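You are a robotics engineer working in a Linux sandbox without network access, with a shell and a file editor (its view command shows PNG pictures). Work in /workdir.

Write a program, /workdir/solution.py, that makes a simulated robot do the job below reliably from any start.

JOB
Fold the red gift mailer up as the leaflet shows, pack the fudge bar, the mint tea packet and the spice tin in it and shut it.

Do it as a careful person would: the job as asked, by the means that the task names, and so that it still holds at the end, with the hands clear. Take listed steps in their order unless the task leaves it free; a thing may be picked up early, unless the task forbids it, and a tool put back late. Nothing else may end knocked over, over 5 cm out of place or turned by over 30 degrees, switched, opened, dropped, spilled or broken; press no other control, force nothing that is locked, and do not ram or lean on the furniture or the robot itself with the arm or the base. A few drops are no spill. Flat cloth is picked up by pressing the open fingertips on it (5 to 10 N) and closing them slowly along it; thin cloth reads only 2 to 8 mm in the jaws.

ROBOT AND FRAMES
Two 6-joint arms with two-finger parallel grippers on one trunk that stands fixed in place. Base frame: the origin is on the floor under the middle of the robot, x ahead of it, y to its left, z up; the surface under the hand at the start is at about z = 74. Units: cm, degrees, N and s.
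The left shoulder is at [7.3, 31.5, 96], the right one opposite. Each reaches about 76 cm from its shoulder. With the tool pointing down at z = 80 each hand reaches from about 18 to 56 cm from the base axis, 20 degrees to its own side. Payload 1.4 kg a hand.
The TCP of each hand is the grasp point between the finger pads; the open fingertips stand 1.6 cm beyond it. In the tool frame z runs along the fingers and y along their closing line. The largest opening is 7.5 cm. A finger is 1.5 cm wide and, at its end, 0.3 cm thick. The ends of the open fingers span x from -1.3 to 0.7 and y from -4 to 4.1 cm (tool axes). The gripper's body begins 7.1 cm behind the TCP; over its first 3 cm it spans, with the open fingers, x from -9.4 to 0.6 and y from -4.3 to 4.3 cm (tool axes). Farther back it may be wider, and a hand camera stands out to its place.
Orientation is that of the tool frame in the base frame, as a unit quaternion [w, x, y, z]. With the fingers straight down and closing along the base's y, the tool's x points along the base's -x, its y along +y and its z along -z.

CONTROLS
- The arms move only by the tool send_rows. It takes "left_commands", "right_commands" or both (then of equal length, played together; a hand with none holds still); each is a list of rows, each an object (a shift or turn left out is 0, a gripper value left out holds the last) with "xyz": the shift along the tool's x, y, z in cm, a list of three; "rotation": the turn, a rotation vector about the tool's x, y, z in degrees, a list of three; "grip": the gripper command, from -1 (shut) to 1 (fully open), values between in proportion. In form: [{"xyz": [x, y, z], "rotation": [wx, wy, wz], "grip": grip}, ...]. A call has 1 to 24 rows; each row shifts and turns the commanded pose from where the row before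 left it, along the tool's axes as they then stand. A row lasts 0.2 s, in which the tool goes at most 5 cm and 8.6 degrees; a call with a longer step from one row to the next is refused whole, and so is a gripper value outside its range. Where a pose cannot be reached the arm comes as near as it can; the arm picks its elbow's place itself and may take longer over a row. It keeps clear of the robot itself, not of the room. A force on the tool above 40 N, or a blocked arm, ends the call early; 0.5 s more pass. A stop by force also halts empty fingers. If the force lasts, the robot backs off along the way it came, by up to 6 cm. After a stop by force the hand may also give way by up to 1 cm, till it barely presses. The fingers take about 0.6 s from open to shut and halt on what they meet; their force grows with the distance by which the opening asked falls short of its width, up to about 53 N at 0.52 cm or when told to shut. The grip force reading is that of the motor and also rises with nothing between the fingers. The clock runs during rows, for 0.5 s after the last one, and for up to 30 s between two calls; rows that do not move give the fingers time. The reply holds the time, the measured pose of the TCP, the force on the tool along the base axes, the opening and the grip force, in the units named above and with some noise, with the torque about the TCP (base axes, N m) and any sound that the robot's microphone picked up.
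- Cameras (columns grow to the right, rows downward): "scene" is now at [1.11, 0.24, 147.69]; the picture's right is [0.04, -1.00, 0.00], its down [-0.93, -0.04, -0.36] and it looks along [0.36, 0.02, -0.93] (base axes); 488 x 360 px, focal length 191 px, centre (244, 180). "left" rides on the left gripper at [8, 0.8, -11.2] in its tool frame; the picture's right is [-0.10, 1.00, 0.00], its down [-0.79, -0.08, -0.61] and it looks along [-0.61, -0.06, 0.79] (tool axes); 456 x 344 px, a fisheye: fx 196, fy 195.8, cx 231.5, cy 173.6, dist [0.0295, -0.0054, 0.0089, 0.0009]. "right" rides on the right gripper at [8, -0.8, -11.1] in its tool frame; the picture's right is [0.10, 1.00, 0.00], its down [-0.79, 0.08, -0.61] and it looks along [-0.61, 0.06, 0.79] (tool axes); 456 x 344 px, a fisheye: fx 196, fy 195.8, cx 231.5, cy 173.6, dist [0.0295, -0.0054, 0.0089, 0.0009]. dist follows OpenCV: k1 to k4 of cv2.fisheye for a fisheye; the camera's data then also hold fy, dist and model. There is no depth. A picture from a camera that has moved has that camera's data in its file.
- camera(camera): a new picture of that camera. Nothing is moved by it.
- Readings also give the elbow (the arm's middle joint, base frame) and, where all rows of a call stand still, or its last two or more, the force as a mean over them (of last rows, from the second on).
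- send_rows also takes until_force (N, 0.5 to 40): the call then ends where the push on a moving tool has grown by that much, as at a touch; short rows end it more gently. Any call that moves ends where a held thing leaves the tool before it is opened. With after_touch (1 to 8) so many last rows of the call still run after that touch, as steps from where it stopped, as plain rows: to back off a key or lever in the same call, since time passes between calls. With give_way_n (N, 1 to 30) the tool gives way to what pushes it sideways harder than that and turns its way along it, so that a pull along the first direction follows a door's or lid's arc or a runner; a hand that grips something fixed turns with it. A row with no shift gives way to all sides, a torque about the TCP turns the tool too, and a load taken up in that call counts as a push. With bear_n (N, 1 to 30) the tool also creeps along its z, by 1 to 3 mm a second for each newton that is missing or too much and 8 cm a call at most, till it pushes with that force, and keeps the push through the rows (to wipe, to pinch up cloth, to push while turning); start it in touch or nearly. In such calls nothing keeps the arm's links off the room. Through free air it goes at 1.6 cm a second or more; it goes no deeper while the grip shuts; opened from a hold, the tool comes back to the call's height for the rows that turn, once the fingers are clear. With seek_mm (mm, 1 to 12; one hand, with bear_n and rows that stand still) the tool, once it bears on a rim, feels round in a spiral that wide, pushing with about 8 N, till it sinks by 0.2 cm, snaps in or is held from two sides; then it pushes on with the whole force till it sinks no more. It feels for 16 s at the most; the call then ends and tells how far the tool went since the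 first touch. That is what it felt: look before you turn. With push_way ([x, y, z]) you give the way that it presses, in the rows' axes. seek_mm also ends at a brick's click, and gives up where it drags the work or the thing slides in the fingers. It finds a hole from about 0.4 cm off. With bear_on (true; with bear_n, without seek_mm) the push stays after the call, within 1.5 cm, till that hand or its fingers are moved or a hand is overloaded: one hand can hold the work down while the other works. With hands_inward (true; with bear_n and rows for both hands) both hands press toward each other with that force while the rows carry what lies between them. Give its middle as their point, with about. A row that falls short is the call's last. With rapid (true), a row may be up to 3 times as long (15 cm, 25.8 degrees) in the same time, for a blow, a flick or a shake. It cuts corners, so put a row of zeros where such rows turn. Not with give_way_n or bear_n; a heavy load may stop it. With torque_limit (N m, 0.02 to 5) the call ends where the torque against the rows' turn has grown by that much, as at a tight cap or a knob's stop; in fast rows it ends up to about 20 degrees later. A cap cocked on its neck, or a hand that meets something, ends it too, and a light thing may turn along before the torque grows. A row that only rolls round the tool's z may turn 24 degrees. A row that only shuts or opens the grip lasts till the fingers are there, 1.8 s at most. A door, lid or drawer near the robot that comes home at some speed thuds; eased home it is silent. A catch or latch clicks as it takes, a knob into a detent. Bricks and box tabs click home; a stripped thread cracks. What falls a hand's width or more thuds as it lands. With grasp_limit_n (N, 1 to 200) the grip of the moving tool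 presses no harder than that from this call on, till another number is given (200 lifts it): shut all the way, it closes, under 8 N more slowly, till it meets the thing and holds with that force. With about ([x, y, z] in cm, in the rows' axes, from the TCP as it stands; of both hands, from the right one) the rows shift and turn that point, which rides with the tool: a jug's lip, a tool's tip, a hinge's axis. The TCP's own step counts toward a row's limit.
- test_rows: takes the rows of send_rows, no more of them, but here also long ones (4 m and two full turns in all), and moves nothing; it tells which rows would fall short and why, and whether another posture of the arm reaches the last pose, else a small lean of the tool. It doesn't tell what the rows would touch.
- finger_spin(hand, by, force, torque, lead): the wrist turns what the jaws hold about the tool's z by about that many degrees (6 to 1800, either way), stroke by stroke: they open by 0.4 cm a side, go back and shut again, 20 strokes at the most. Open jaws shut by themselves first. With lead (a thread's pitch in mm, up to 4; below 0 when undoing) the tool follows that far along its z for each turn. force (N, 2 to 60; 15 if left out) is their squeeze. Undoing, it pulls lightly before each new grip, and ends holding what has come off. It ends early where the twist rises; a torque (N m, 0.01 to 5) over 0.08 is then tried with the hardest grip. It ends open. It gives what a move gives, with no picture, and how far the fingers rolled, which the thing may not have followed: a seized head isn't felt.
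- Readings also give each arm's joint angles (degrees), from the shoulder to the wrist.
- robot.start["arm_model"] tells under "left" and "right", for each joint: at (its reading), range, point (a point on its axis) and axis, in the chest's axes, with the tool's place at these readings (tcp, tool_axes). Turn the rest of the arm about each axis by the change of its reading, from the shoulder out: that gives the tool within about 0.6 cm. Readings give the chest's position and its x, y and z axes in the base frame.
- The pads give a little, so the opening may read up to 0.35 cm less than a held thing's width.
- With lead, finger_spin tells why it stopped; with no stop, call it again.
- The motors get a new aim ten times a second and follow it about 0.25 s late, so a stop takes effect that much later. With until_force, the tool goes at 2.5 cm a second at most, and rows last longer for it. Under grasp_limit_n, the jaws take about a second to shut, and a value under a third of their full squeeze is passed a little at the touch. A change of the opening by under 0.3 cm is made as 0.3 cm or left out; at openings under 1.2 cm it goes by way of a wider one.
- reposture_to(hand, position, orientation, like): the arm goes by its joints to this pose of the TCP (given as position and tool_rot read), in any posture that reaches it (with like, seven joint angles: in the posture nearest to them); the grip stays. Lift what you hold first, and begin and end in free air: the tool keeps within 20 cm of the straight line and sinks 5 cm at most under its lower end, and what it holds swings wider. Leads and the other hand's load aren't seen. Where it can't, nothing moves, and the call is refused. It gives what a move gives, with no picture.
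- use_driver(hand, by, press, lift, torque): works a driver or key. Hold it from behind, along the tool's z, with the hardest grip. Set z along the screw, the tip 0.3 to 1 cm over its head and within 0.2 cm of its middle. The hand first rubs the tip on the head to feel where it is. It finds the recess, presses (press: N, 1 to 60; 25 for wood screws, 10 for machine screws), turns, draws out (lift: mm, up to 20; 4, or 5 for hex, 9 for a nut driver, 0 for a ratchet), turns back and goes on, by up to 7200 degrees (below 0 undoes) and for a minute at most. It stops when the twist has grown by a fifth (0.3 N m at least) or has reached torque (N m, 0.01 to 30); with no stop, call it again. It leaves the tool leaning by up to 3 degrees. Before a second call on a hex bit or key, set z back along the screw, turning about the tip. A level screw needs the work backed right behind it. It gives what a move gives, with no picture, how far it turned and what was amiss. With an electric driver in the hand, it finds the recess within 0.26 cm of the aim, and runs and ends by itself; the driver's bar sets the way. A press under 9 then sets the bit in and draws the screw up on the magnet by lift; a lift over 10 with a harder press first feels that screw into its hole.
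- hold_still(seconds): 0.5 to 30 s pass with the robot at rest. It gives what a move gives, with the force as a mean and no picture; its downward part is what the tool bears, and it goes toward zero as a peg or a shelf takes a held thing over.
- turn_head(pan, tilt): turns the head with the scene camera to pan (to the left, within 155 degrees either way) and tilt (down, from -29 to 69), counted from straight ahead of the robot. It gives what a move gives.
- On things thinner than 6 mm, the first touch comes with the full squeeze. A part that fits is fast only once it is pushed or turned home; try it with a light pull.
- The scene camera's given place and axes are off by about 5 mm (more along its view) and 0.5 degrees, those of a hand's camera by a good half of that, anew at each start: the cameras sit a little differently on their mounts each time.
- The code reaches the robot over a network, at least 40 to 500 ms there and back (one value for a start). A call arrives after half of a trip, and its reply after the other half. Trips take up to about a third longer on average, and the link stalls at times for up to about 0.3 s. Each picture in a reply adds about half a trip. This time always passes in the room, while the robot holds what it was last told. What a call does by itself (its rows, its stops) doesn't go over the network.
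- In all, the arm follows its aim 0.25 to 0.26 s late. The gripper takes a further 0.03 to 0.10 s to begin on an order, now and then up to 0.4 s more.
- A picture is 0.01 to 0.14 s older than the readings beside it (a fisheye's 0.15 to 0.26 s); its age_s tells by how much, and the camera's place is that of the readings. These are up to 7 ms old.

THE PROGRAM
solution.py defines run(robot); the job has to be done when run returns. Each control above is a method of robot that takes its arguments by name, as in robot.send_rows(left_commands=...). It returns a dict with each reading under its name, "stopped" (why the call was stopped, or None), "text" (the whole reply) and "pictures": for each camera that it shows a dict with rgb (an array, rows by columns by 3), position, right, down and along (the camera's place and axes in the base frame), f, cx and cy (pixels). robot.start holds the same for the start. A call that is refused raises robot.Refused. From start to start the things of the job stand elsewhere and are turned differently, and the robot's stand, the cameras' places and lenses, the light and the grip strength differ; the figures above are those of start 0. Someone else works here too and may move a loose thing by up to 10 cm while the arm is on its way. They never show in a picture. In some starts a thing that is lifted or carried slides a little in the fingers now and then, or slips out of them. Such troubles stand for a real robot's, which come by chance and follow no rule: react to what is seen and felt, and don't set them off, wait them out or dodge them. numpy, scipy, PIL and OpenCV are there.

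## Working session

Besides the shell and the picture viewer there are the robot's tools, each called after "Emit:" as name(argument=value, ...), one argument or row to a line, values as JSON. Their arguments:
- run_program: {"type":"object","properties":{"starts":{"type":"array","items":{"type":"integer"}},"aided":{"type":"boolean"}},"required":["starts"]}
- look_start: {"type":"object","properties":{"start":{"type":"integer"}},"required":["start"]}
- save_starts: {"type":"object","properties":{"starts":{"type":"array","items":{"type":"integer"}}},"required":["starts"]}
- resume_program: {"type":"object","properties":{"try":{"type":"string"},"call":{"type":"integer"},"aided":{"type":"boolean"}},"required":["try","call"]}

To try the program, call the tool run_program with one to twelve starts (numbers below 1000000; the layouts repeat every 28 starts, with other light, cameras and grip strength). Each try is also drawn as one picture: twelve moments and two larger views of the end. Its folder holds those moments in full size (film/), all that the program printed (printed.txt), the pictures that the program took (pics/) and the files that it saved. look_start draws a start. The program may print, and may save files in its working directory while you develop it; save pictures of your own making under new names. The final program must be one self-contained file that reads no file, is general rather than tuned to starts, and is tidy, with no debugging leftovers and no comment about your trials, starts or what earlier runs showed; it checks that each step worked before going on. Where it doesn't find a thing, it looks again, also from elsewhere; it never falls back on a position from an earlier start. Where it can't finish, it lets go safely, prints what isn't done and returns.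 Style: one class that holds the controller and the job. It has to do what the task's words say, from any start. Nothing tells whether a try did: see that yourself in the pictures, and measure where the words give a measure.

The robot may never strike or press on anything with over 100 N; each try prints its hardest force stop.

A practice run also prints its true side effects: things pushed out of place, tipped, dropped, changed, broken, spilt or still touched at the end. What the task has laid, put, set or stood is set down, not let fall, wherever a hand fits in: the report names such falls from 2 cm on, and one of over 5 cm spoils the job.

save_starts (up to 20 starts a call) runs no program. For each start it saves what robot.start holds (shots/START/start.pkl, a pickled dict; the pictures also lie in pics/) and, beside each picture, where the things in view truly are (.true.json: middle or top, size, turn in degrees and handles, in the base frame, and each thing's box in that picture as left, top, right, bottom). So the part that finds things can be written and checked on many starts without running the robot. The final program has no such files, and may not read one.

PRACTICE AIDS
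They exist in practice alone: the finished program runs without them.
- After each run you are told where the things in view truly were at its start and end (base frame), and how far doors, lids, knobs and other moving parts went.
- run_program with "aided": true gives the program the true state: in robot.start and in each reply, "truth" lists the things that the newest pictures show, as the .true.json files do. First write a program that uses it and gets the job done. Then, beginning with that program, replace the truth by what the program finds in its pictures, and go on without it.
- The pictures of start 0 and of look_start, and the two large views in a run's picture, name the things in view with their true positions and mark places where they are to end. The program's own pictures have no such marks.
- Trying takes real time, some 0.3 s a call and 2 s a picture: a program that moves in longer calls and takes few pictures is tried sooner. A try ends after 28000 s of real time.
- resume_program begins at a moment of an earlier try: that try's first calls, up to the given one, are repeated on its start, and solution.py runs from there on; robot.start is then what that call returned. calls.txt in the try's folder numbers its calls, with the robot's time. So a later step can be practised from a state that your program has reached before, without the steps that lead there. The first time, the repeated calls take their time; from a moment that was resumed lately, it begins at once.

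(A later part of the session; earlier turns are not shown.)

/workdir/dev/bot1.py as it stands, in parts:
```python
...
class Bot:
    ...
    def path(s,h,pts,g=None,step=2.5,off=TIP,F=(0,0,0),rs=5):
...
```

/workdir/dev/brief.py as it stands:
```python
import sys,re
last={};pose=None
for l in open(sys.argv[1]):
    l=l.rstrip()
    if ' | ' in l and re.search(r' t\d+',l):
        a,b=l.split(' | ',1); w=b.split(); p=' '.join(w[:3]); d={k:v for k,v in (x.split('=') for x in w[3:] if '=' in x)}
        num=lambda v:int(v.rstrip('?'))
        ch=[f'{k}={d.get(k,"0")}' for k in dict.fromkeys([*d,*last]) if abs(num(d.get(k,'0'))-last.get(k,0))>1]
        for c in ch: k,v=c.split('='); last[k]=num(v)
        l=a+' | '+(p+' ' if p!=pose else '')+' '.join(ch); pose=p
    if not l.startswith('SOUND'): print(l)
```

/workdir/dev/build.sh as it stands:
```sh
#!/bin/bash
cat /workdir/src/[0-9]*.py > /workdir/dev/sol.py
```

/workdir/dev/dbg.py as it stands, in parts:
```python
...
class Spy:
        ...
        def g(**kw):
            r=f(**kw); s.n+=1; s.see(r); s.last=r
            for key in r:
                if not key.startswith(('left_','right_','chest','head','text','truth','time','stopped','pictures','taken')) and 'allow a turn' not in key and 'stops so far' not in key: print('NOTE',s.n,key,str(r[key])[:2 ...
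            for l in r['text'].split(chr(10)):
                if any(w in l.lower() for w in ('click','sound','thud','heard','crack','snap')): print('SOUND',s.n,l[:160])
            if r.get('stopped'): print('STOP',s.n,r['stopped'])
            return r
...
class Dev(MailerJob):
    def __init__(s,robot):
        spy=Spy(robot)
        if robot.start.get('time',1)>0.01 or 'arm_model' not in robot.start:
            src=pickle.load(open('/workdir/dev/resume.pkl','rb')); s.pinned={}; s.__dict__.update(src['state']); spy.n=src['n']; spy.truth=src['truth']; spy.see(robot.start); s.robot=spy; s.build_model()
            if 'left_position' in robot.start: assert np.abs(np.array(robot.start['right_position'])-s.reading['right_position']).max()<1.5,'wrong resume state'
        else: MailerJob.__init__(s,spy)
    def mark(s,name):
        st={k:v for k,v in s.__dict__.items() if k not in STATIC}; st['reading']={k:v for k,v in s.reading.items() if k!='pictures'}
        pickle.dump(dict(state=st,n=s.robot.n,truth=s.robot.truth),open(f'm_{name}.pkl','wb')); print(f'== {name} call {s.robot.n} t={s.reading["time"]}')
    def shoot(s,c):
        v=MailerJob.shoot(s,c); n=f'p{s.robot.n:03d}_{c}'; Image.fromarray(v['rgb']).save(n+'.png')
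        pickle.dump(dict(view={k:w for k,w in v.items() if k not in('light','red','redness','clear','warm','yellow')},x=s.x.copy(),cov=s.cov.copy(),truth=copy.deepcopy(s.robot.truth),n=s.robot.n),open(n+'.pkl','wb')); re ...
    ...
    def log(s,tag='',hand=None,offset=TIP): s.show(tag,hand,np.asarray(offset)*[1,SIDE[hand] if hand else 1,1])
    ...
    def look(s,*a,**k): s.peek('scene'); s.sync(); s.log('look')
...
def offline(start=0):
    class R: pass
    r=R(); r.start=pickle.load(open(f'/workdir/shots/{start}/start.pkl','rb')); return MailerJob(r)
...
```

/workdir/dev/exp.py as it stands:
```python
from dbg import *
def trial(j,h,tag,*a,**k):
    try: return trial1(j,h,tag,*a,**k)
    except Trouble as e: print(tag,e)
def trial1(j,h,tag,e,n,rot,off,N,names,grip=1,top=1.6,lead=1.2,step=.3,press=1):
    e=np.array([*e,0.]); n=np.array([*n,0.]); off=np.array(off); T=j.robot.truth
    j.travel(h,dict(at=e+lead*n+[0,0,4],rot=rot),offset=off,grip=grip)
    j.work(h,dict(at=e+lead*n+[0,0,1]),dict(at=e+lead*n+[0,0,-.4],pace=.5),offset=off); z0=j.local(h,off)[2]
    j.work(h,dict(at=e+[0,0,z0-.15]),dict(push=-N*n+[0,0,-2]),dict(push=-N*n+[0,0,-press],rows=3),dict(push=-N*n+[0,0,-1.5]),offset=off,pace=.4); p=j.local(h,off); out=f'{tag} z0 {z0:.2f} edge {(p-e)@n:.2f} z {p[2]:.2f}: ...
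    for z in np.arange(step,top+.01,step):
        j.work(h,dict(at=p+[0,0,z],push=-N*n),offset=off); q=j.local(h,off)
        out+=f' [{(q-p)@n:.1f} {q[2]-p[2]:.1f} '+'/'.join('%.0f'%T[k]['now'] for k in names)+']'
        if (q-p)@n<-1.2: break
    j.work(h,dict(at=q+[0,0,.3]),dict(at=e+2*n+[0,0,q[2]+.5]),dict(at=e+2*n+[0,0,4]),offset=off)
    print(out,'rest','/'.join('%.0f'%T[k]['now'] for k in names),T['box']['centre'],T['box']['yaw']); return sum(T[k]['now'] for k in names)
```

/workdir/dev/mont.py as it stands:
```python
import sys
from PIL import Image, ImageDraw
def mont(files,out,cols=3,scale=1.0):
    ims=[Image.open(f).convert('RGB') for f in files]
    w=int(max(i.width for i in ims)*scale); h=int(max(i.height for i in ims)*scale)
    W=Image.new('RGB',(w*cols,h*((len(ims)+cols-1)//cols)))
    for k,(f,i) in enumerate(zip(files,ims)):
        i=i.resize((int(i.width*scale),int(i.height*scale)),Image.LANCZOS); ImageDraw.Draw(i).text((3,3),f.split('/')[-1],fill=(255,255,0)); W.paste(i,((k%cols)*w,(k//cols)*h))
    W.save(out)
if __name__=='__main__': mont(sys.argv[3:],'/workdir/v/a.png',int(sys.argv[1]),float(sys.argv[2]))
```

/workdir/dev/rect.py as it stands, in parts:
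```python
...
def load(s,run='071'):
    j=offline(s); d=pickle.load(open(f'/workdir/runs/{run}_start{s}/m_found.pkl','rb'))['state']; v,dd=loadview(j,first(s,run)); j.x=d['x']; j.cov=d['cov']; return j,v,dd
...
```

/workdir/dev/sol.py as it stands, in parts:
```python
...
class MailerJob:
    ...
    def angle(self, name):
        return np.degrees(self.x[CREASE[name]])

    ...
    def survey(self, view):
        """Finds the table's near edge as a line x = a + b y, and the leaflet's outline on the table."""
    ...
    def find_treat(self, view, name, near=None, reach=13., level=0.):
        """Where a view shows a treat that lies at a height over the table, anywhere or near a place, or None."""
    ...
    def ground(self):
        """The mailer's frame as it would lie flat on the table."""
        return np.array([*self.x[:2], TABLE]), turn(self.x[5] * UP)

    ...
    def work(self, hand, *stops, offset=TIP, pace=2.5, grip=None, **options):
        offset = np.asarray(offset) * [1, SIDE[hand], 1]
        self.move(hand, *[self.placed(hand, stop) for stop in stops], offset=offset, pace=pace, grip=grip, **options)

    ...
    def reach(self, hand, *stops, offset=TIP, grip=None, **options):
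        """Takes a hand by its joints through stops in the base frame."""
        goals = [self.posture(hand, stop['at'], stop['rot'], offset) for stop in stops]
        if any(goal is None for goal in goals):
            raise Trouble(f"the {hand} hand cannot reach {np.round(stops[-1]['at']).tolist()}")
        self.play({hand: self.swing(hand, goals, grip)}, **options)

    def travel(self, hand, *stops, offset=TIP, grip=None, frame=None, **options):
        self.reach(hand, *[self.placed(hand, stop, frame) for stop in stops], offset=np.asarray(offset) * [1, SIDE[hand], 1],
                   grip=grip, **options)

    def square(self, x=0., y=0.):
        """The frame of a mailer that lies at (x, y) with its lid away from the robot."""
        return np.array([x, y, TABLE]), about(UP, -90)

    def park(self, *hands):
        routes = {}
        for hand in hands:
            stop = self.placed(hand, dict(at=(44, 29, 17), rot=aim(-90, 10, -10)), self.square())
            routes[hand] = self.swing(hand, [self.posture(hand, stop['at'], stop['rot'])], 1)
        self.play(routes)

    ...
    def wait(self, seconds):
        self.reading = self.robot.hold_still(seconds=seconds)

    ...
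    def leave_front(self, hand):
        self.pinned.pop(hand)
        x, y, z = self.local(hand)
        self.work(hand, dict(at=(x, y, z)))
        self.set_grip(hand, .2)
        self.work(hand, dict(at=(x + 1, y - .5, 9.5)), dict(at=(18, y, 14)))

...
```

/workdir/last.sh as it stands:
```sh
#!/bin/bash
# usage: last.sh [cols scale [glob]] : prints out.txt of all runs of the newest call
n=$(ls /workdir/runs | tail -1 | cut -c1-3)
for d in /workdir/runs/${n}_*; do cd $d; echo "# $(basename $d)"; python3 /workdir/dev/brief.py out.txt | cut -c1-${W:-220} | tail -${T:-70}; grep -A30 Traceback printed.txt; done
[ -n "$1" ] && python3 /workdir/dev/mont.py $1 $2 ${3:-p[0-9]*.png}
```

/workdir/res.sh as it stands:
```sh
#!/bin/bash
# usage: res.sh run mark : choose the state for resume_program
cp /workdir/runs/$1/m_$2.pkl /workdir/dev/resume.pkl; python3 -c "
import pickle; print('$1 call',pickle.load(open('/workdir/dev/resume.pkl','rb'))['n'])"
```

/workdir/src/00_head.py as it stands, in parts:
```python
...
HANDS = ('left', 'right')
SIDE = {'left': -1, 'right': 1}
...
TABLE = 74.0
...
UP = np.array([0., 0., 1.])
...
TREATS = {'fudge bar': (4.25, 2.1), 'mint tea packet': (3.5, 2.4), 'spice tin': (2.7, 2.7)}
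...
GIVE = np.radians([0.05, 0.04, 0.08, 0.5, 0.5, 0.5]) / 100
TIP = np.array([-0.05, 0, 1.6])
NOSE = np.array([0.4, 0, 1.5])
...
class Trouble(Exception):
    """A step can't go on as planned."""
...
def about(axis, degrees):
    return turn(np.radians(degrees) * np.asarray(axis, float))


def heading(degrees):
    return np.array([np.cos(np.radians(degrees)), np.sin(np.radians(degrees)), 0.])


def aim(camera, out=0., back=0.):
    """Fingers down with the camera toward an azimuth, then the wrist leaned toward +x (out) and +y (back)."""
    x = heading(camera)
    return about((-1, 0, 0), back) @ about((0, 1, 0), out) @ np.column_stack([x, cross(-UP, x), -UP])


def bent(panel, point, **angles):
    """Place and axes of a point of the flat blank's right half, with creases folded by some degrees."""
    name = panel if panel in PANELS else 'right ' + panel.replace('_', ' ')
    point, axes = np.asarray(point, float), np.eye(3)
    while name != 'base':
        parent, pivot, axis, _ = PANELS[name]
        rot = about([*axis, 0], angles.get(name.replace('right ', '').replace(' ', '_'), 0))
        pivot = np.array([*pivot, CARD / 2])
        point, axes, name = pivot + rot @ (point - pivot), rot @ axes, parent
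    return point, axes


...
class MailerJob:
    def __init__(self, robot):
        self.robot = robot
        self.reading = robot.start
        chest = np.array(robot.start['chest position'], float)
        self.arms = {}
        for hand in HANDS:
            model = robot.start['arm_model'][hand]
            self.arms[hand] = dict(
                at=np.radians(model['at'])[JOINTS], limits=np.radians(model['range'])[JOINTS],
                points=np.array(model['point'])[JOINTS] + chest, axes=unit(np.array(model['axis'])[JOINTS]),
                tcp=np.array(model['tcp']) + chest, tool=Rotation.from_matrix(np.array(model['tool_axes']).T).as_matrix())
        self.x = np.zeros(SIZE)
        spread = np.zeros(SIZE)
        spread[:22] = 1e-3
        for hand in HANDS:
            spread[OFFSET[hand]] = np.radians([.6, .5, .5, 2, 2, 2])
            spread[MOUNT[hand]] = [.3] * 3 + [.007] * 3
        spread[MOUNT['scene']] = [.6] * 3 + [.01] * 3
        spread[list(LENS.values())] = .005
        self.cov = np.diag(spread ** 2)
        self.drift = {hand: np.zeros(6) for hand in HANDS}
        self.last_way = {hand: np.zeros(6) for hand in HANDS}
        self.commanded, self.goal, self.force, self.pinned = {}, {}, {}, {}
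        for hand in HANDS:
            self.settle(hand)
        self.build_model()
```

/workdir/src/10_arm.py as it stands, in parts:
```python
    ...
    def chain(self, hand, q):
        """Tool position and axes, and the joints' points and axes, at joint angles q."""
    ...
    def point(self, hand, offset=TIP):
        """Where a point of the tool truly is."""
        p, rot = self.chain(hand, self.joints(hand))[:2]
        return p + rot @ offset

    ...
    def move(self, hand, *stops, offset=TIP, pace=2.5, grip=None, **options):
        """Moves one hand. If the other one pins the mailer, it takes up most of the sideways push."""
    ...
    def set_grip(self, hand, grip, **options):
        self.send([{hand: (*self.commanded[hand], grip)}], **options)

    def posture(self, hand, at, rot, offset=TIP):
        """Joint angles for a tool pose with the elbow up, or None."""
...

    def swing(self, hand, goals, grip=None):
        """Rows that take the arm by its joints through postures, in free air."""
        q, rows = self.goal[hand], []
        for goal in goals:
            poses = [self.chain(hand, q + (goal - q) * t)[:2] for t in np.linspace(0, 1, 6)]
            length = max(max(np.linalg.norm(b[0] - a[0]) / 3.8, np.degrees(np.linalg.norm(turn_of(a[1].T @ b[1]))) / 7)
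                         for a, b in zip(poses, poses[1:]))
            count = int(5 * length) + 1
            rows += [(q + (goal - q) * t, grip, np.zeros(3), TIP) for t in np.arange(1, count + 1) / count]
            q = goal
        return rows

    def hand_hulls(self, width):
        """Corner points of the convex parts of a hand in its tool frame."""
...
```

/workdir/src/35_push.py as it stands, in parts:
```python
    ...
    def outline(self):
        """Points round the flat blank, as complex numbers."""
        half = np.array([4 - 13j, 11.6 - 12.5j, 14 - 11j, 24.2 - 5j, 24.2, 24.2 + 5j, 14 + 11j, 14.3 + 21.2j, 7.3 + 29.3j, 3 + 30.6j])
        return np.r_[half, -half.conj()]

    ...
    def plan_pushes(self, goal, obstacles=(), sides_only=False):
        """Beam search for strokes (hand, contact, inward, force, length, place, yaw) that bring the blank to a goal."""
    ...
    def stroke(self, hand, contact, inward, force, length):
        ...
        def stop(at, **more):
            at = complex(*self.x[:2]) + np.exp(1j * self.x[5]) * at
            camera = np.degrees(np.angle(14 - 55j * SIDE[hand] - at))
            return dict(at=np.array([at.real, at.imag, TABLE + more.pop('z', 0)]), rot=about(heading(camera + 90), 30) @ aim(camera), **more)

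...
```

```bash
cd /workdir; python3 - <<'E'
s=open('src/00_head.py').read()
s=s.replace('''def bent(''','''def leaning(camera, lean):
    """Fingers down with the camera toward an azimuth, and the wrist leaned that way too."""
    return about(heading(camera + 90), lean) @ aim(camera)


def bent(''')
s=s.replace("TIP = np.array([-0.05","CHEST = np.array([0, 0, 92]), np.array([15, 40, 8])\nTIP = np.array([-0.05")
open('src/00_head.py','w').write(s)
s=open('src/35_push.py').read()
s=s.replace("rot=about(heading(camera + 90), 30) @ aim(camera)","rot=leaning(camera, 30)")
open('src/35_push.py','w').write(s)
s=open('src/10_arm.py').read()
s=s.replace('''    def swing(''','''    def can_reach(self, hand, at, rot):
        """Whether the fingertips get to a place with room in the joints and clear of the robot's chest."""
        q = self.posture(hand, at, rot, NOSE)
        if q is None or np.abs(self.arms[hand]['limits'] - q[:, None]).min() < .06:
            return False
        p, rot, points, _ = self.chain(hand, q)
        parts = (p + np.vstack(self.hand_hulls(7.5)) @ rot.T, 2.5), (points[3:], 6.5)
        return all(np.linalg.norm(np.maximum(np.abs(part - CHEST[0]) - CHEST[1], 0), axis=1).min() > gap for part, gap in parts)

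    def swing(''')
open('src/10_arm.py','w').write(s)
E
cat > src/50_pack.py <<'E'

    # ---------------------------------------------------------------- handling the treats

    def locate(self, name):
        """Looks for a treat from the head, then from each hand."""
        for pan in (0, 35, -35):
            self.reading = self.robot.turn_head(pan=pan, tilt=60)
            place = self.find_treat(self.shoot('scene'), name)
            if place is not None:
                break
        if pan:
            self.reading = self.robot.turn_head(pan=0, tilt=60)
        for hand, y in [(hand, y) for hand in HANDS for y in (46, 28)]:
            if place is None:
                self.travel(hand, dict(at=(y, 38, 20), rot=aim(-60, 10, -10)), frame=self.square())
                place = self.find_treat(self.steady_shot(hand), name)
                self.park(hand)
        if place is None:
            raise Trouble(f'the {name} is nowhere to be seen')
        self.treats[name] = place

    def steady_shot(self, hand):
        self.set_grip(hand, None)
        return self.shoot(hand)

    def grip_stop(self, place, grasp, height=0.):
        """The stop of the fingertips for a treat at (x, y, yaw)."""
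        _, flip, skew, lean, along = grasp
        return dict(at=np.array([*place[:2], TABLE + height]) + along * heading(place[2] + flip),
                    rot=leaning(place[2] + flip + skew, lean))

    def choose_grasp(self, name, square):
        """The best grasp (hand, flip, skew, lean, along) of a treat; square ones alone will do for packing it."""
        place, options = self.treats[name], []
        round_one = name == 'spice tin'
        for hand in HANDS:
            home = self.arms[hand]['points'][0, :2] - place[:2]
            for flip in np.arange(0, 360, 15 if round_one else 180):
                for skew in (0,) if round_one else (0, -8, 8) if square else (0, -12, 12, -24, 24):
                    aside = abs((place[2] + flip + skew - np.degrees(np.arctan2(home[1], home[0])) + 180) % 360 - 180)
                    for lean in (25, 19, 32) if square else (25, 15, 5, 34, 42):
                        for along in (.3,) if square or round_one else (.3, 1.5, 2.3):
                            cost = .15 * abs(skew) + along + .05 * abs(lean - 25) + .02 * aside + .05 * np.linalg.norm(home)
                            options += [(cost, (hand, flip, skew, lean, along))] * bool(aside < 115 and np.linalg.norm(home) < 72)
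        for _, grasp in sorted(options):
            if all(self.can_reach(grasp[0], **self.grip_stop(place, grasp, height)) for height in (0, 6)):
                return grasp
        return None

    def pick(self, name, square):
        """Takes a treat gently, after a close look at it. Gives the grasp, or None if the treat has to be found anew."""
        grasp = self.choose_grasp(name, square)
        hand = grasp[0]
        self.reach(hand, self.grip_stop(self.treats[name], grasp, 9), offset=NOSE, grip=1)
        for height in (6, 3):
            self.move(hand, self.grip_stop(self.treats[name], grasp, height), offset=NOSE)
            before, place = self.treats[name], self.find_treat(self.steady_shot(hand), name, self.treats[name], 5)
            self.log(f'{name} {np.round(before, 1)} seen {place if place is None else np.round(place, 1)} {self.score:.2f} {grasp}', hand, NOSE)
            if place is None or np.linalg.norm(place[:2] - before[:2]) > 3:
                return self.retreat(hand)
            self.treats[name] = np.r_[place[:2], before[2] + (place[2] - before[2] + 90) % 180 - 90]
        place = self.treats[name]
        self.move(hand, self.grip_stop(place, grasp, 2.6), dict(self.grip_stop(place, grasp), pace=.6), dict(push=-2.5 * UP, rows=2),
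                  offset=NOSE)
        self.log('down', hand, NOSE)
        if self.point(hand, NOSE)[2] < TABLE + 1:
            self.move(hand, dict(rows=1), offset=NOSE)
            self.set_grip(hand, -1, grasp_limit_n=4)
            self.wait(1)
            self.log(f"gripped {self.reading[hand + '_gripper_width']} {self.reading[hand + '_finger_force']}", hand, NOSE)
            if self.holds(hand, name):
                return grasp
        return self.retreat(hand)

    def holds(self, hand, name):
        return -.7 < self.reading[hand + '_gripper_width'] - 2 * TREATS[name][1] < 1.4

    def retreat(self, hand, height=10.):
        """Opens a hand, lifts it straight up and parks it."""
        self.set_grip(hand, 1, grasp_limit_n=200)
        self.move(hand, dict(at=[*self.point(hand, NOSE)[:2], TABLE + height]), offset=NOSE)
        self.park(hand)

    def carry(self, hand, name, *stops):
        self.move(hand, *stops, offset=NOSE, pace=2, carrying=True)
        if not self.holds(hand, name):
            raise Trouble(f'the {name} has slipped')

    def shift_treat(self, name, spot):
        """Sets a treat down at a spot, lengthwise toward the shoulder."""
        grasp = self.pick(name, False)
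        if grasp:
            hand, flip, skew = grasp[:3]
            home = self.arms[hand]['points'][0, :2] - spot
            place = np.r_[spot, np.degrees(np.arctan2(home[1], home[0])) - flip - skew]
            self.carry(hand, name, self.grip_stop(self.treats[name], grasp, 3.2), self.grip_stop(place, grasp, 3.2),
                       dict(self.grip_stop(place, grasp), pace=.6), dict(push=-1.5 * UP, rows=2))
            self.log('set', hand, NOSE)
            self.retreat(hand, 7)

    def clear_table(self, goal):
        """Moves the treats that would be in the way, or hard to pack from where they lie, to the table's sides."""
        poses = [(complex(*self.x[:2]), self.x[5])] + [push[5:] for push in self.plan_pushes(goal)]
        taken = np.concatenate([place + np.exp(1j * yaw) * self.outline() for place, yaw in poses]
                               + [goal[0] - 1j * np.array([35 - 16j, 35 + 2j, 22 + 24j, -22 + 24j, -35 + 2j, -35 - 16j])])
        taken = cv2.convexHull(np.column_stack([taken.real, taken.imag]).astype(np.float32))
        for name in TREATS:
            self.stage(name, lambda at: -cv2.pointPolygonTest(taken, (float(at[0]), float(at[1])), True))

    def stage(self, name, room):
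        """Makes sure that a treat lies where there is room and where a square grasp gets it."""
        for _ in range(5):
            self.locate(name)
            if room(self.treats[name]) > 5 and self.choose_grasp(name, True):
                return
            grasp = self.choose_grasp(name, False)
            if not grasp:
                raise Trouble(f'the {name} is out of reach')
            others = [place[:2] for other, place in self.treats.items() if other != name]
            spots = [np.array([x, -SIDE[grasp[0]] * y]) for x in np.arange(max(self.edge[0] + 8, 34), 53) for y in range(36, 49)]
            self.shift_treat(name, min(spots, key=lambda spot: .05 * np.linalg.norm(spot - self.treats[name][:2]) + max(8 - room(spot), 0)
                                       + sum(2 * max(12 - np.linalg.norm(spot - other), 0) for other in others)))
        raise Trouble(f'the {name} cannot be moved aside')
E
bash dev/build.sh; cd dev; cat > d1.py <<'E'
from dbg import *
import json
for s in range(28):
    j=offline(s); T={t['name']:t for f in glob.glob(f'/workdir/shots/{s}/pics/*.true.json') for t in json.load(open(f))['things']}
    for f in glob.glob(f'/workdir/runs/071_start{s}/p003_scene.pkl'): T.update(pickle.load(open(f,'rb'))['truth'])
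    out=str(s); t0=time.time()
    for n in TREATS:
        if n not in T: out+=' | ?'; continue
        j.treats[n]=np.array([*T[n]['centre'][:2],T[n]['yaw']*('tin' not in n)]); g=j.choose_grasp(n,True); k='S' if g else 'x'; g=g or j.choose_grasp(n,False)
        out+=f' | {j.treats[n][0]:.0f},{j.treats[n][1]:.0f} {k} '+(f'{g[0][0]} {g[2]} {g[3]} {g[4]}' if g else 'NONE')
    print(out)
E
time python3 d1.py
```

```text
Traceback (most recent call last):
  File "/workdir/dev/d1.py", line 9, in <module>
    j.treats[n]=np.array([*T[n]['centre'][:2],T[n]['yaw']*('tin' not in n)]); g=j.choose_grasp(n,True); k='S' if g else 'x'; g=g or j.choose_grasp(n,False)
    ^^^^^^^^
AttributeError: 'MailerJob' object has no attribute 'treats'

real	0m0.574s
user	0m0.570s
sys	0m0.107s
```

```bash
cd /workdir; sed -i 's/self.commanded, self.goal, self.force, self.pinned = {}, {}, {}, {}/self.commanded, self.goal, self.force, self.pinned, self.treats = {}, {}, {}, {}, {}/' src/00_head.py; bash dev/build.sh; cd dev; time python3 d1.py
```

```text
0 | 42,37 S l 0 25 0.3 | 55,30 S l 0 25 0.3 | 58,-20 S r 0 25 0.3
1 | 46,26 S l 0 25 0.3 | 33,26 S l 0 25 0.3 | 37,-45 S r 0 25 0.3
2 | 24,38 x NONE | 40,45 S l 0 25 0.3 | 33,-22 S r 0 25 0.3
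3 | 33,46 S l 0 25 0.3 | 22,46 S l 0 25 0.3 | 32,-22 S r 0 25 0.3
4 | 53,41 S l 0 25 0.3 | 68,34 x NONE | 46,-17 S r 0 25 0.3
5 | 47,34 S l 0 25 0.3 | 54,24 S l 0 25 0.3 | 46,-38 S r 0 25 0.3
6 | 53,24 S l 0 25 0.3 | 70,13 x l -24 42 2.3 | 42,-40 S r 0 25 0.3
7 | 31,36 S l 0 25 0.3 | 59,31 S l 0 25 0.3 | 51,-18 S r 0 25 0.3
8 | 31,40 S l 0 25 0.3 | 49,19 S l 0 25 0.3 | 43,-42 S r 0 25 0.3
9 | 38,29 S l 0 25 0.3 | 47,34 S l 0 25 0.3 | 43,-42 S r 0 25 0.3
10 | 48,47 S l 0 25 0.3 | 30,44 x l 0 5 0.3 | 48,-20 S r 0 25 0.3
11 | 44,17 S l 0 25 0.3 | 63,32 S l 0 32 0.3 | 42,-30 S r 0 25 0.3
12 | 56,20 S l 0 25 0.3 | 46,34 S l 0 25 0.3 | 44,-36 S r 0 25 0.3
13 | 66,35 x l -24 42 0.3 | 53,32 S l 0 25 0.3 | 55,-17 S r 0 25 0.3
14 | 51,35 S l 0 25 0.3 | 60,36 S l 0 25 0.3 | 55,-12 S r 0 25 0.3
15 | 49,29 S l 0 25 0.3 | 30,8 S r 0 25 0.3 | 40,-32 S r 0 25 0.3
16 | 31,50 S l 0 25 0.3 | 36,40 S l 0 25 0.3 | 40,-28 S r 0 25 0.3
17 | 33,42 S l 0 19 0.3 | 42,28 S l 0 25 0.3 | 51,-27 S r 0 25 0.3
18 | 62,35 S l 0 25 0.3 | 61,22 S l 0 25 0.3 | 42,-44 S r 0 25 0.3
19 | 40,32 S l 0 25 0.3 | 65,36 S l 0 32 0.3 | 51,-31 S r 0 25 0.3
20 | 50,51 S l 0 25 0.3 | 42,39 S l 0 25 0.3 | 49,-28 S r 0 25 0.3
21 | 56,41 S l 0 25 0.3 | 60,29 S l 0 25 0.3 | 44,-36 S r 0 25 0.3
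22 | 63,31 S l 0 25 0.3 | 54,46 S l 0 25 0.3 | 51,-28 S r 0 25 0.3
23 | 33,23 S l 0 19 0.3 | 44,34 S l 0 25 0.3 | 40,-31 S r 0 25 0.3
24 | 28,31 S l 0 25 0.3 | 47,29 S l 0 25 0.3 | 29,-29 S r 0 25 0.3
25 | 74,42 x NONE | 51,32 S l 0 25 0.3 | 38,-23 S r 0 25 0.3
26 | 56,31 S l 0 25 0.3 | 44,28 S l 0 25 0.3 | 35,-41 S r 0 25 0.3
27 | 30,40 x l 0 5 0.3 | 46,42 S l 0 25 0.3 | 28,-31 S r 0 25 0.3
real	0m12.690s
user	0m12.583s
sys	0m0.078s
```

```bash
cd /workdir; python3 - <<'E'
s=open('src/50_pack.py').read()
s=s.replace("for lean in (25, 19, 32) if square else (25, 15, 5, 34, 42):","for lean in (28, 24, 32) if square else (28, 15, 5, 35, 42):")
s=s.replace("for along in (.3,) if square or round_one else (.3, 1.5, 2.3):","for along in (.1,) if square or round_one else (.1, 1.5, 2.3):")
s=s.replace(".05 * abs(lean - 25)",".05 * abs(lean - 28)")
s=s.replace("""            self.locate(name)
            if room(self.treats[name]) > 5 and self.choose_grasp(name, True):
""","""            self.locate(name)
            if self.packed(name) or room(self.treats[name]) > 5 and self.choose_grasp(name, True):
""")
s+='''
    def packed(self, name):
        origin, axes = self.ground()
        inside = np.abs((self.treats[name][:2] - origin[:2]) @ axes[:2, :2]) < (8, 5)
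        return inside.all() and self.angle('left outer') > 60

    def pack(self, name, x, level):
        """Lays a treat in the box, at x and on a level over the table."""
        def stop(x, y, z):
            origin, axes = self.ground()
            return dict(at=origin + axes @ [x, y, z], rot=leaning(np.degrees(self.x[5]) - 90, grasp[3]))

        for _ in range(5):
            self.stage(name, lambda at: np.abs(at[1] - self.x[1]) - 17)
            if self.packed(name):
                return
            grasp = self.pick(name, True)
            if not grasp:
                continue
            hand = grasp[0]
            beside = 22 * np.sign(self.x[1] - self.treats[name][1])
            try:
                self.carry(hand, name, self.grip_stop(self.treats[name], grasp, 3.2), stop(beside, -1, 3.2))
                self.carry(hand, name, stop(beside, -1, 9.5), stop(x, -1, 9.5))
                view = self.steady_shot(hand)
                self.look(view)
                held = self.point(hand, NOSE)
                place = self.find_treat(view, name, held, 2, held[2] - TABLE)
                off = np.zeros(2) if place is None else np.clip((place[:2] - held[:2]) @ self.ground()[1][:2, :2], -1.5, 1.5)
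                self.log(f'in hand {off} {self.score:.2f}', hand, NOSE)
                self.carry(hand, name, stop(x, -.5 - off[1], 8.3), dict(stop(x, .5 - .5 * off[1], level + 2.5), pace=1),
                           dict(stop(x, .5 - .5 * off[1], level), pace=.6), dict(push=-1.5 * UP, rows=2))
                self.log('laid', hand, NOSE)
            except Trouble as trouble:
                self.log(str(trouble))
            self.set_grip(hand, (2 * TREATS[name][1] + .9) / 3.75 - 1, grasp_limit_n=200)
            at = (self.point(hand, NOSE) - self.ground()[0]) @ self.ground()[1]
            self.move(hand, *[stop(*to) for to in ((at[0], at[1], max(at[2], level + 2.5)), (at[0], min(at[1], -1), 10), (beside, -2, 11))],
                      offset=NOSE, pace=1.5)
            self.park(hand)
        raise Trouble(f'the {name} is not packed')
'''
open('src/50_pack.py','w').write(s)
s=open('dev/dbg.py').read()
s=s.replace("s.pinned={};","s.pinned={}; s.treats={};")
s=s.replace("""        print(out)
def main""","""        print(out)
    def items(s):
        o,B=s.ground(); print('  items',' | '.join(f"{n[:3]} {np.round(s.robot.truth[n]['centre'],1).tolist()} box {np.round((s.robot.truth[n]['centre']-o)@B,1).tolist()} {s.robot.truth[n]['yaw']:.0f} t{s.robot.truth[n]['tilt']}{'' if s.robot.truth[n]['n']==s.robot.n else '?'}" for n in TREATS if n in s.robot.truth))
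def main""")
open('dev/dbg.py','w').write(s)
E
bash dev/build.sh; cat > solution.py <<'E'
import sys; sys.path.insert(0,'/workdir/dev')
from exp import *
def job(j):
    j.work('left',dict(at=(24,-2,18))); j.park('left'); j.leave_front('right'); j.park('right'); j.look(); j.survey(j.shoot('scene')); j.mark('p0')
    for n,x,l in (('fudge bar',-2.8,.3),('mint tea packet',2.9,.3),('spice tin',0,2.1)):
        j.pack(n,x,l); j.items(); j.look(); j.mark('p'+n[0])
def run(robot): main(robot,job)
E
./res.sh 060_start12 k
```

```text
060_start12 call 260
```

Emit:
resume_program(
  try="060_start12",
  call=260,
  aided=true,
)

```text
start 12: the program ran to its end; ended at 627 s after 23 calls; force stops 0; side effects: none; picture: runs/072_start12/film.png
truly, at the start (base frame, cm): red gift mailer middle [42.2, 1.8, 74.1], turned -96.0 degrees; fudge bar middle [56.1, 19.9, 74.9], turned 15.0 degrees; red gift mailer inside top [42.6, 1.8, 74.3], turned -96.0 degrees; mint tea packet middle [46.1, 33.8, 74.9], turned 78.0 degrees; spice tin middle [44.4, -36.0, 74.9], turned -123.0 degrees; red gift mailer right front ear middle [31.9, -8.7, 74.1], turned to -0.0 degrees (shut 90.0, open 0.0); red gift mailer right wall top middle [40.5, -15.1, 74.1], turned to 0.0 degrees (shut 90.0, open 0.0); red gift mailer right outer wall middle [40.9, -11.1, 74.1], turned to -0.0 degrees (shut 90.0, open 0.0); red gift mailer right inner wall middle [40.1, -19.0, 74.1], turned to 0.0 degrees (shut 90.0, open 0.0); red gift mailer front wall middle [33.0, 2.8, 74.1], turned to -0.0 degrees (shut 90.0, open 0.0); red gift mailer right back ear middle [50.1, -10.6, 74.1], turned to 0.0 degrees (shut 90.0, open 0.0); red gift mailer back wall middle [51.5, 0.8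, 74.1], turned to -0.0 degrees (shut 90.0, open 0.0); red gift mailer left front ear middle [34.3, 14.2, 74.1], turned to -0.0 degrees (shut 90.0, open 0.0); red gift mailer right lid wing middle [59.4, -11.0, 74.1], turned to 0.0 degrees (shut 90.0, open 0.0); red gift mailer left outer wall middle [43.6, 14.7, 74.1], turned to -0.0 degrees (shut 90.0, open 0.0); red gift mailer lid middle [60.6, -0.1, 74.1], turned to -0.0 degrees (shut 90.0, open 0.0)
truly, at the end (base frame, cm): red gift mailer middle [36.9, 0.9, 74.1], turned -91.0 degrees; fudge bar middle [53.4, 36.3, 75.8], turned 7.0 degrees; red gift mailer inside top [37.3, 0.9, 74.3], turned -91.0 degrees; mint tea packet middle [46.1, 33.8, 74.9], turned 78.0 degrees; spice tin middle [44.4, -36.0, 74.9], turned -123.0 degrees; red gift mailer left lid wing middle [45.3, 11.6, 86.3], turned to -0.0 degrees (shut 90.0, open 0.0); red gift mailer left inner wall middle [37.1, 9.5, 77.9], turned to 93.7 degrees (shut 90.0, open 0.0); red gift mailer left wall top middle [37.1, 9.9, 81.5], turned to 85.7 degrees (shut 90.0, open 0.0); red gift mailer back wall middle [42.6, 0.8, 77.8], turned to 89.2 degrees (shut 90.0, open 0.0); red gift mailer lid middle [45.1, 0.7, 86.4], turned to -25.8 degrees (shut 90.0, open 0.0); red gift mailer right lid wing middle [44.9, -10.2, 86.3], turned to 0.8 degrees (shut 90.0, open 0.0); red gift mailer right wall top middle [36.8, -8.2, 81.5], turned to 80.3 degrees (shut 90.0, open 0.0); red gift mailer right outer wall middle [36.7, -8.5, 77.8], turned to 89.7 degrees (shut 90.0, open 0.0); red gift mailer tuck flap middle [45.2, 0.7, 93.6], turned to 71.7 degrees (shut 90.0, open 0.0); red gift mailer right inner wall middle [36.8, -7.8, 78.0], turned to 99.0 degrees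 (shut 90.0, open 0.0); red gift mailer front wall middle [31.2, 1.0, 77.8], turned to 89.0 degrees (shut 90.0, open 0.0)
truly, parts that move: red gift mailer right front ear turns from 90 (shut) to 0 (open) degrees: -0 at the start, -0 to -0 on the way, -0 at the end; red gift mailer right wall top turns from 90 (shut) to 0 (open) degrees: 0 at the start, 0 to 80.3 on the way, 80.3 at the end; red gift mailer right outer wall turns from 90 (shut) to 0 (open) degrees: -0 at the start, -0 to 89.7 on the way, 89.7 at the end; red gift mailer right inner wall turns from 90 (shut) to 0 (open) degrees: 0 at the start, 0 to 99.1 on the way, 99 at the end; red gift mailer front wall turns from 90 (shut) to 0 (open) degrees: -0 at the start, -0 to 89 on the way, 89 at the end; red gift mailer right back ear turns from 90 (shut) to 0 (open) degrees: 0 at the start, 0 to 0 on the way, 0 at the end; red gift mailer back wall turns from 90 (shut) to 0 (open) degrees: -0 at the start, -0 to 89.2 on the way, 89.2 at the end; red gift mailer left front ear turns from 90 (shut) to 0 (open) degrees: -0 at the start, -0 to -0 on the way, -0 at the end
```

```bash
cd /workdir; W=200 ./last.sh 4 0.8
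```

```text
# 072_start12
267 look | 36.9,0.9,74.1 -91 t0 front=89? back=85 lid=-16 flap=122? lfe=89? lbe=90? lo=90 lt=86 li=94 rfe=90? rbe=90? ro=90 rt=80 ri=99
== p0 call 268 t=598.3
274 fudge bar [56.  20.3 13.9] seen [55.9 20.4 16.1] 0.76 ('left', np.int64(180), 0, 28, 0.1) d -19.5,19.6,6.0 at -19.2,19.2,5.6 F -0,0,2 | back=89 lid=-26 flap=72
277 fudge bar [55.9 20.4 16.1] seen [55.7 20.3 13.9] 0.70 ('left', np.int64(180), 0, 28, 0.1) d -19.6,19.5,3.0 at -19.2,19.3,2.8 F 0,3,2 | 
278 down d -19.6,19.3,0.0 at -19.1,19.0,0.0 F 1,-1,6 | 
281 gripped 4.14 7.4 d -19.6,19.3,0.0 at -19.4,19.0,0.1 F 1,-1,5 | 
282 set d -35.2,15.4,0.0 at -35.5,15.7,0.7 F 0,-2,6 | 
NOTE 283 left hand out of reach, approached as far as the arm can row 1 (row 1: the arm can't take that pose from this posture; short by 0.0 cm and 4.0 degrees)
", line 1290, in retreat
self.set_grip(hand, 1, grasp_limit_n=200)

  File "/workdir/dev/sol.py", line 323, in set_grip
self.send([{hand: (*self.commanded[hand], grip)}], **options)

  File "/workdir/dev/sol.py", line 309, in send
raise Trouble(stopped)
sol.Trouble: left hand out of reach, approached as far as the arm can: row 1 (row 1: the arm can't take that pose from this posture; short by 0.0 cm and 4.0 degrees)

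== end call 283 t=626.4
```

```bash
cd /workdir/runs/072_start12; tail -4 calls.txt | cut -c1-400; python3 - <<'E'
import pickle,numpy as np
np.set_printoptions(precision=1,suppress=True)
f=open('track.pkl','rb'); L=[]
while True:
    try: L.append(pickle.load(f))
    except EOFError: break
for d in L[-4:]: print(d['n'],np.degrees(d['goal']),np.degrees(d['q']),np.degrees(d['cmd']))
st=pickle.load(open('m_end.pkl','rb'))['state']; print(st['reading']['text'][:900]); print(np.degrees(st['arms']['left']['limits']))
E
```

```text
280 617.7 s send_rows
281 619.5 s hold_still
282 624.3 s send_rows
283 626.4 s send_rows
275 [ 13.4  47.8  83.8  23.6 103.4  26.5] [ 14.3  47.6  83.9  21.  102.7  24.8] [ 14.2  48.9  84.1  19.8 103.9  25.5]
278 [ 13.3  50.7  86.2  17.8 102.4  24.5] [ 14.2  50.2  86.4  14.9 101.7  22.8] [ 14.   52.6  87.   15.1 101.3  22.4]
279 [ 13.3  50.7  86.2  17.8 102.4  24.5] [ 14.2  50.1  86.4  14.9 101.9  22.8] [ 14.   51.8  86.5  14.  101.5  22.4]
282 [ -7.4  42.2 103.2   6.6  90.    0. ] [ -7.6  41.1 103.2   3.1  89.5  -1.6] [ -7.5  43.8 103.8   3.5  89.1  -2.1]
time: 626.4
left_position: [53.36, 36.43, 77.1]
left_tool_rot: [0.282, -0.05, 0.958, 0.019]
left_wrist_force: [-0.3, 0.4, -0.1]
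left_mean force: [-0.72, -0.16, 0.27]
left_moment: [0.02, -0.01, 0.0]
left_gripper_width: 7.5
left_finger_force: 0.0
left_joint angles: [-7.7, 40.8, 0.0, 103.3, 3.2, 89.6, -1.6]
left_elbow: [25.1, 32.61, 116.0]
left hand out of reach, approached as far as the arm can: row 1 (row 1: the arm can't take that pose from this posture; short by 0.0 cm and 4.0 degrees)
right_position: [29.34, -45.48, 92.27]
right_tool_rot: [0.089, 0.0, 0.994, 0.061]
right_wrist_force: [-2.5, 2.4, -1.2]
right_mean force: [-2.74, 2.44, -0.61]
right_moment: [-0.01, -0.03, 0.06]
right_gripper_width: 7.48
right_finger_force: 0.1
right_joint angles: [-35.4, 6.9, 0.0, 109.5, 59.3, 78.4, -34.9]
right_elbow: [10.2, -33.0, 122.2]
left joints allow a turn about the tool's z of: [120.0, -120.0]
che
[[-148.  173.]
 [ -88.  118.]
 [   2.  175.]
 [ -88.   88.]
 [   2.  178.]
 [-118.  118.]]
```

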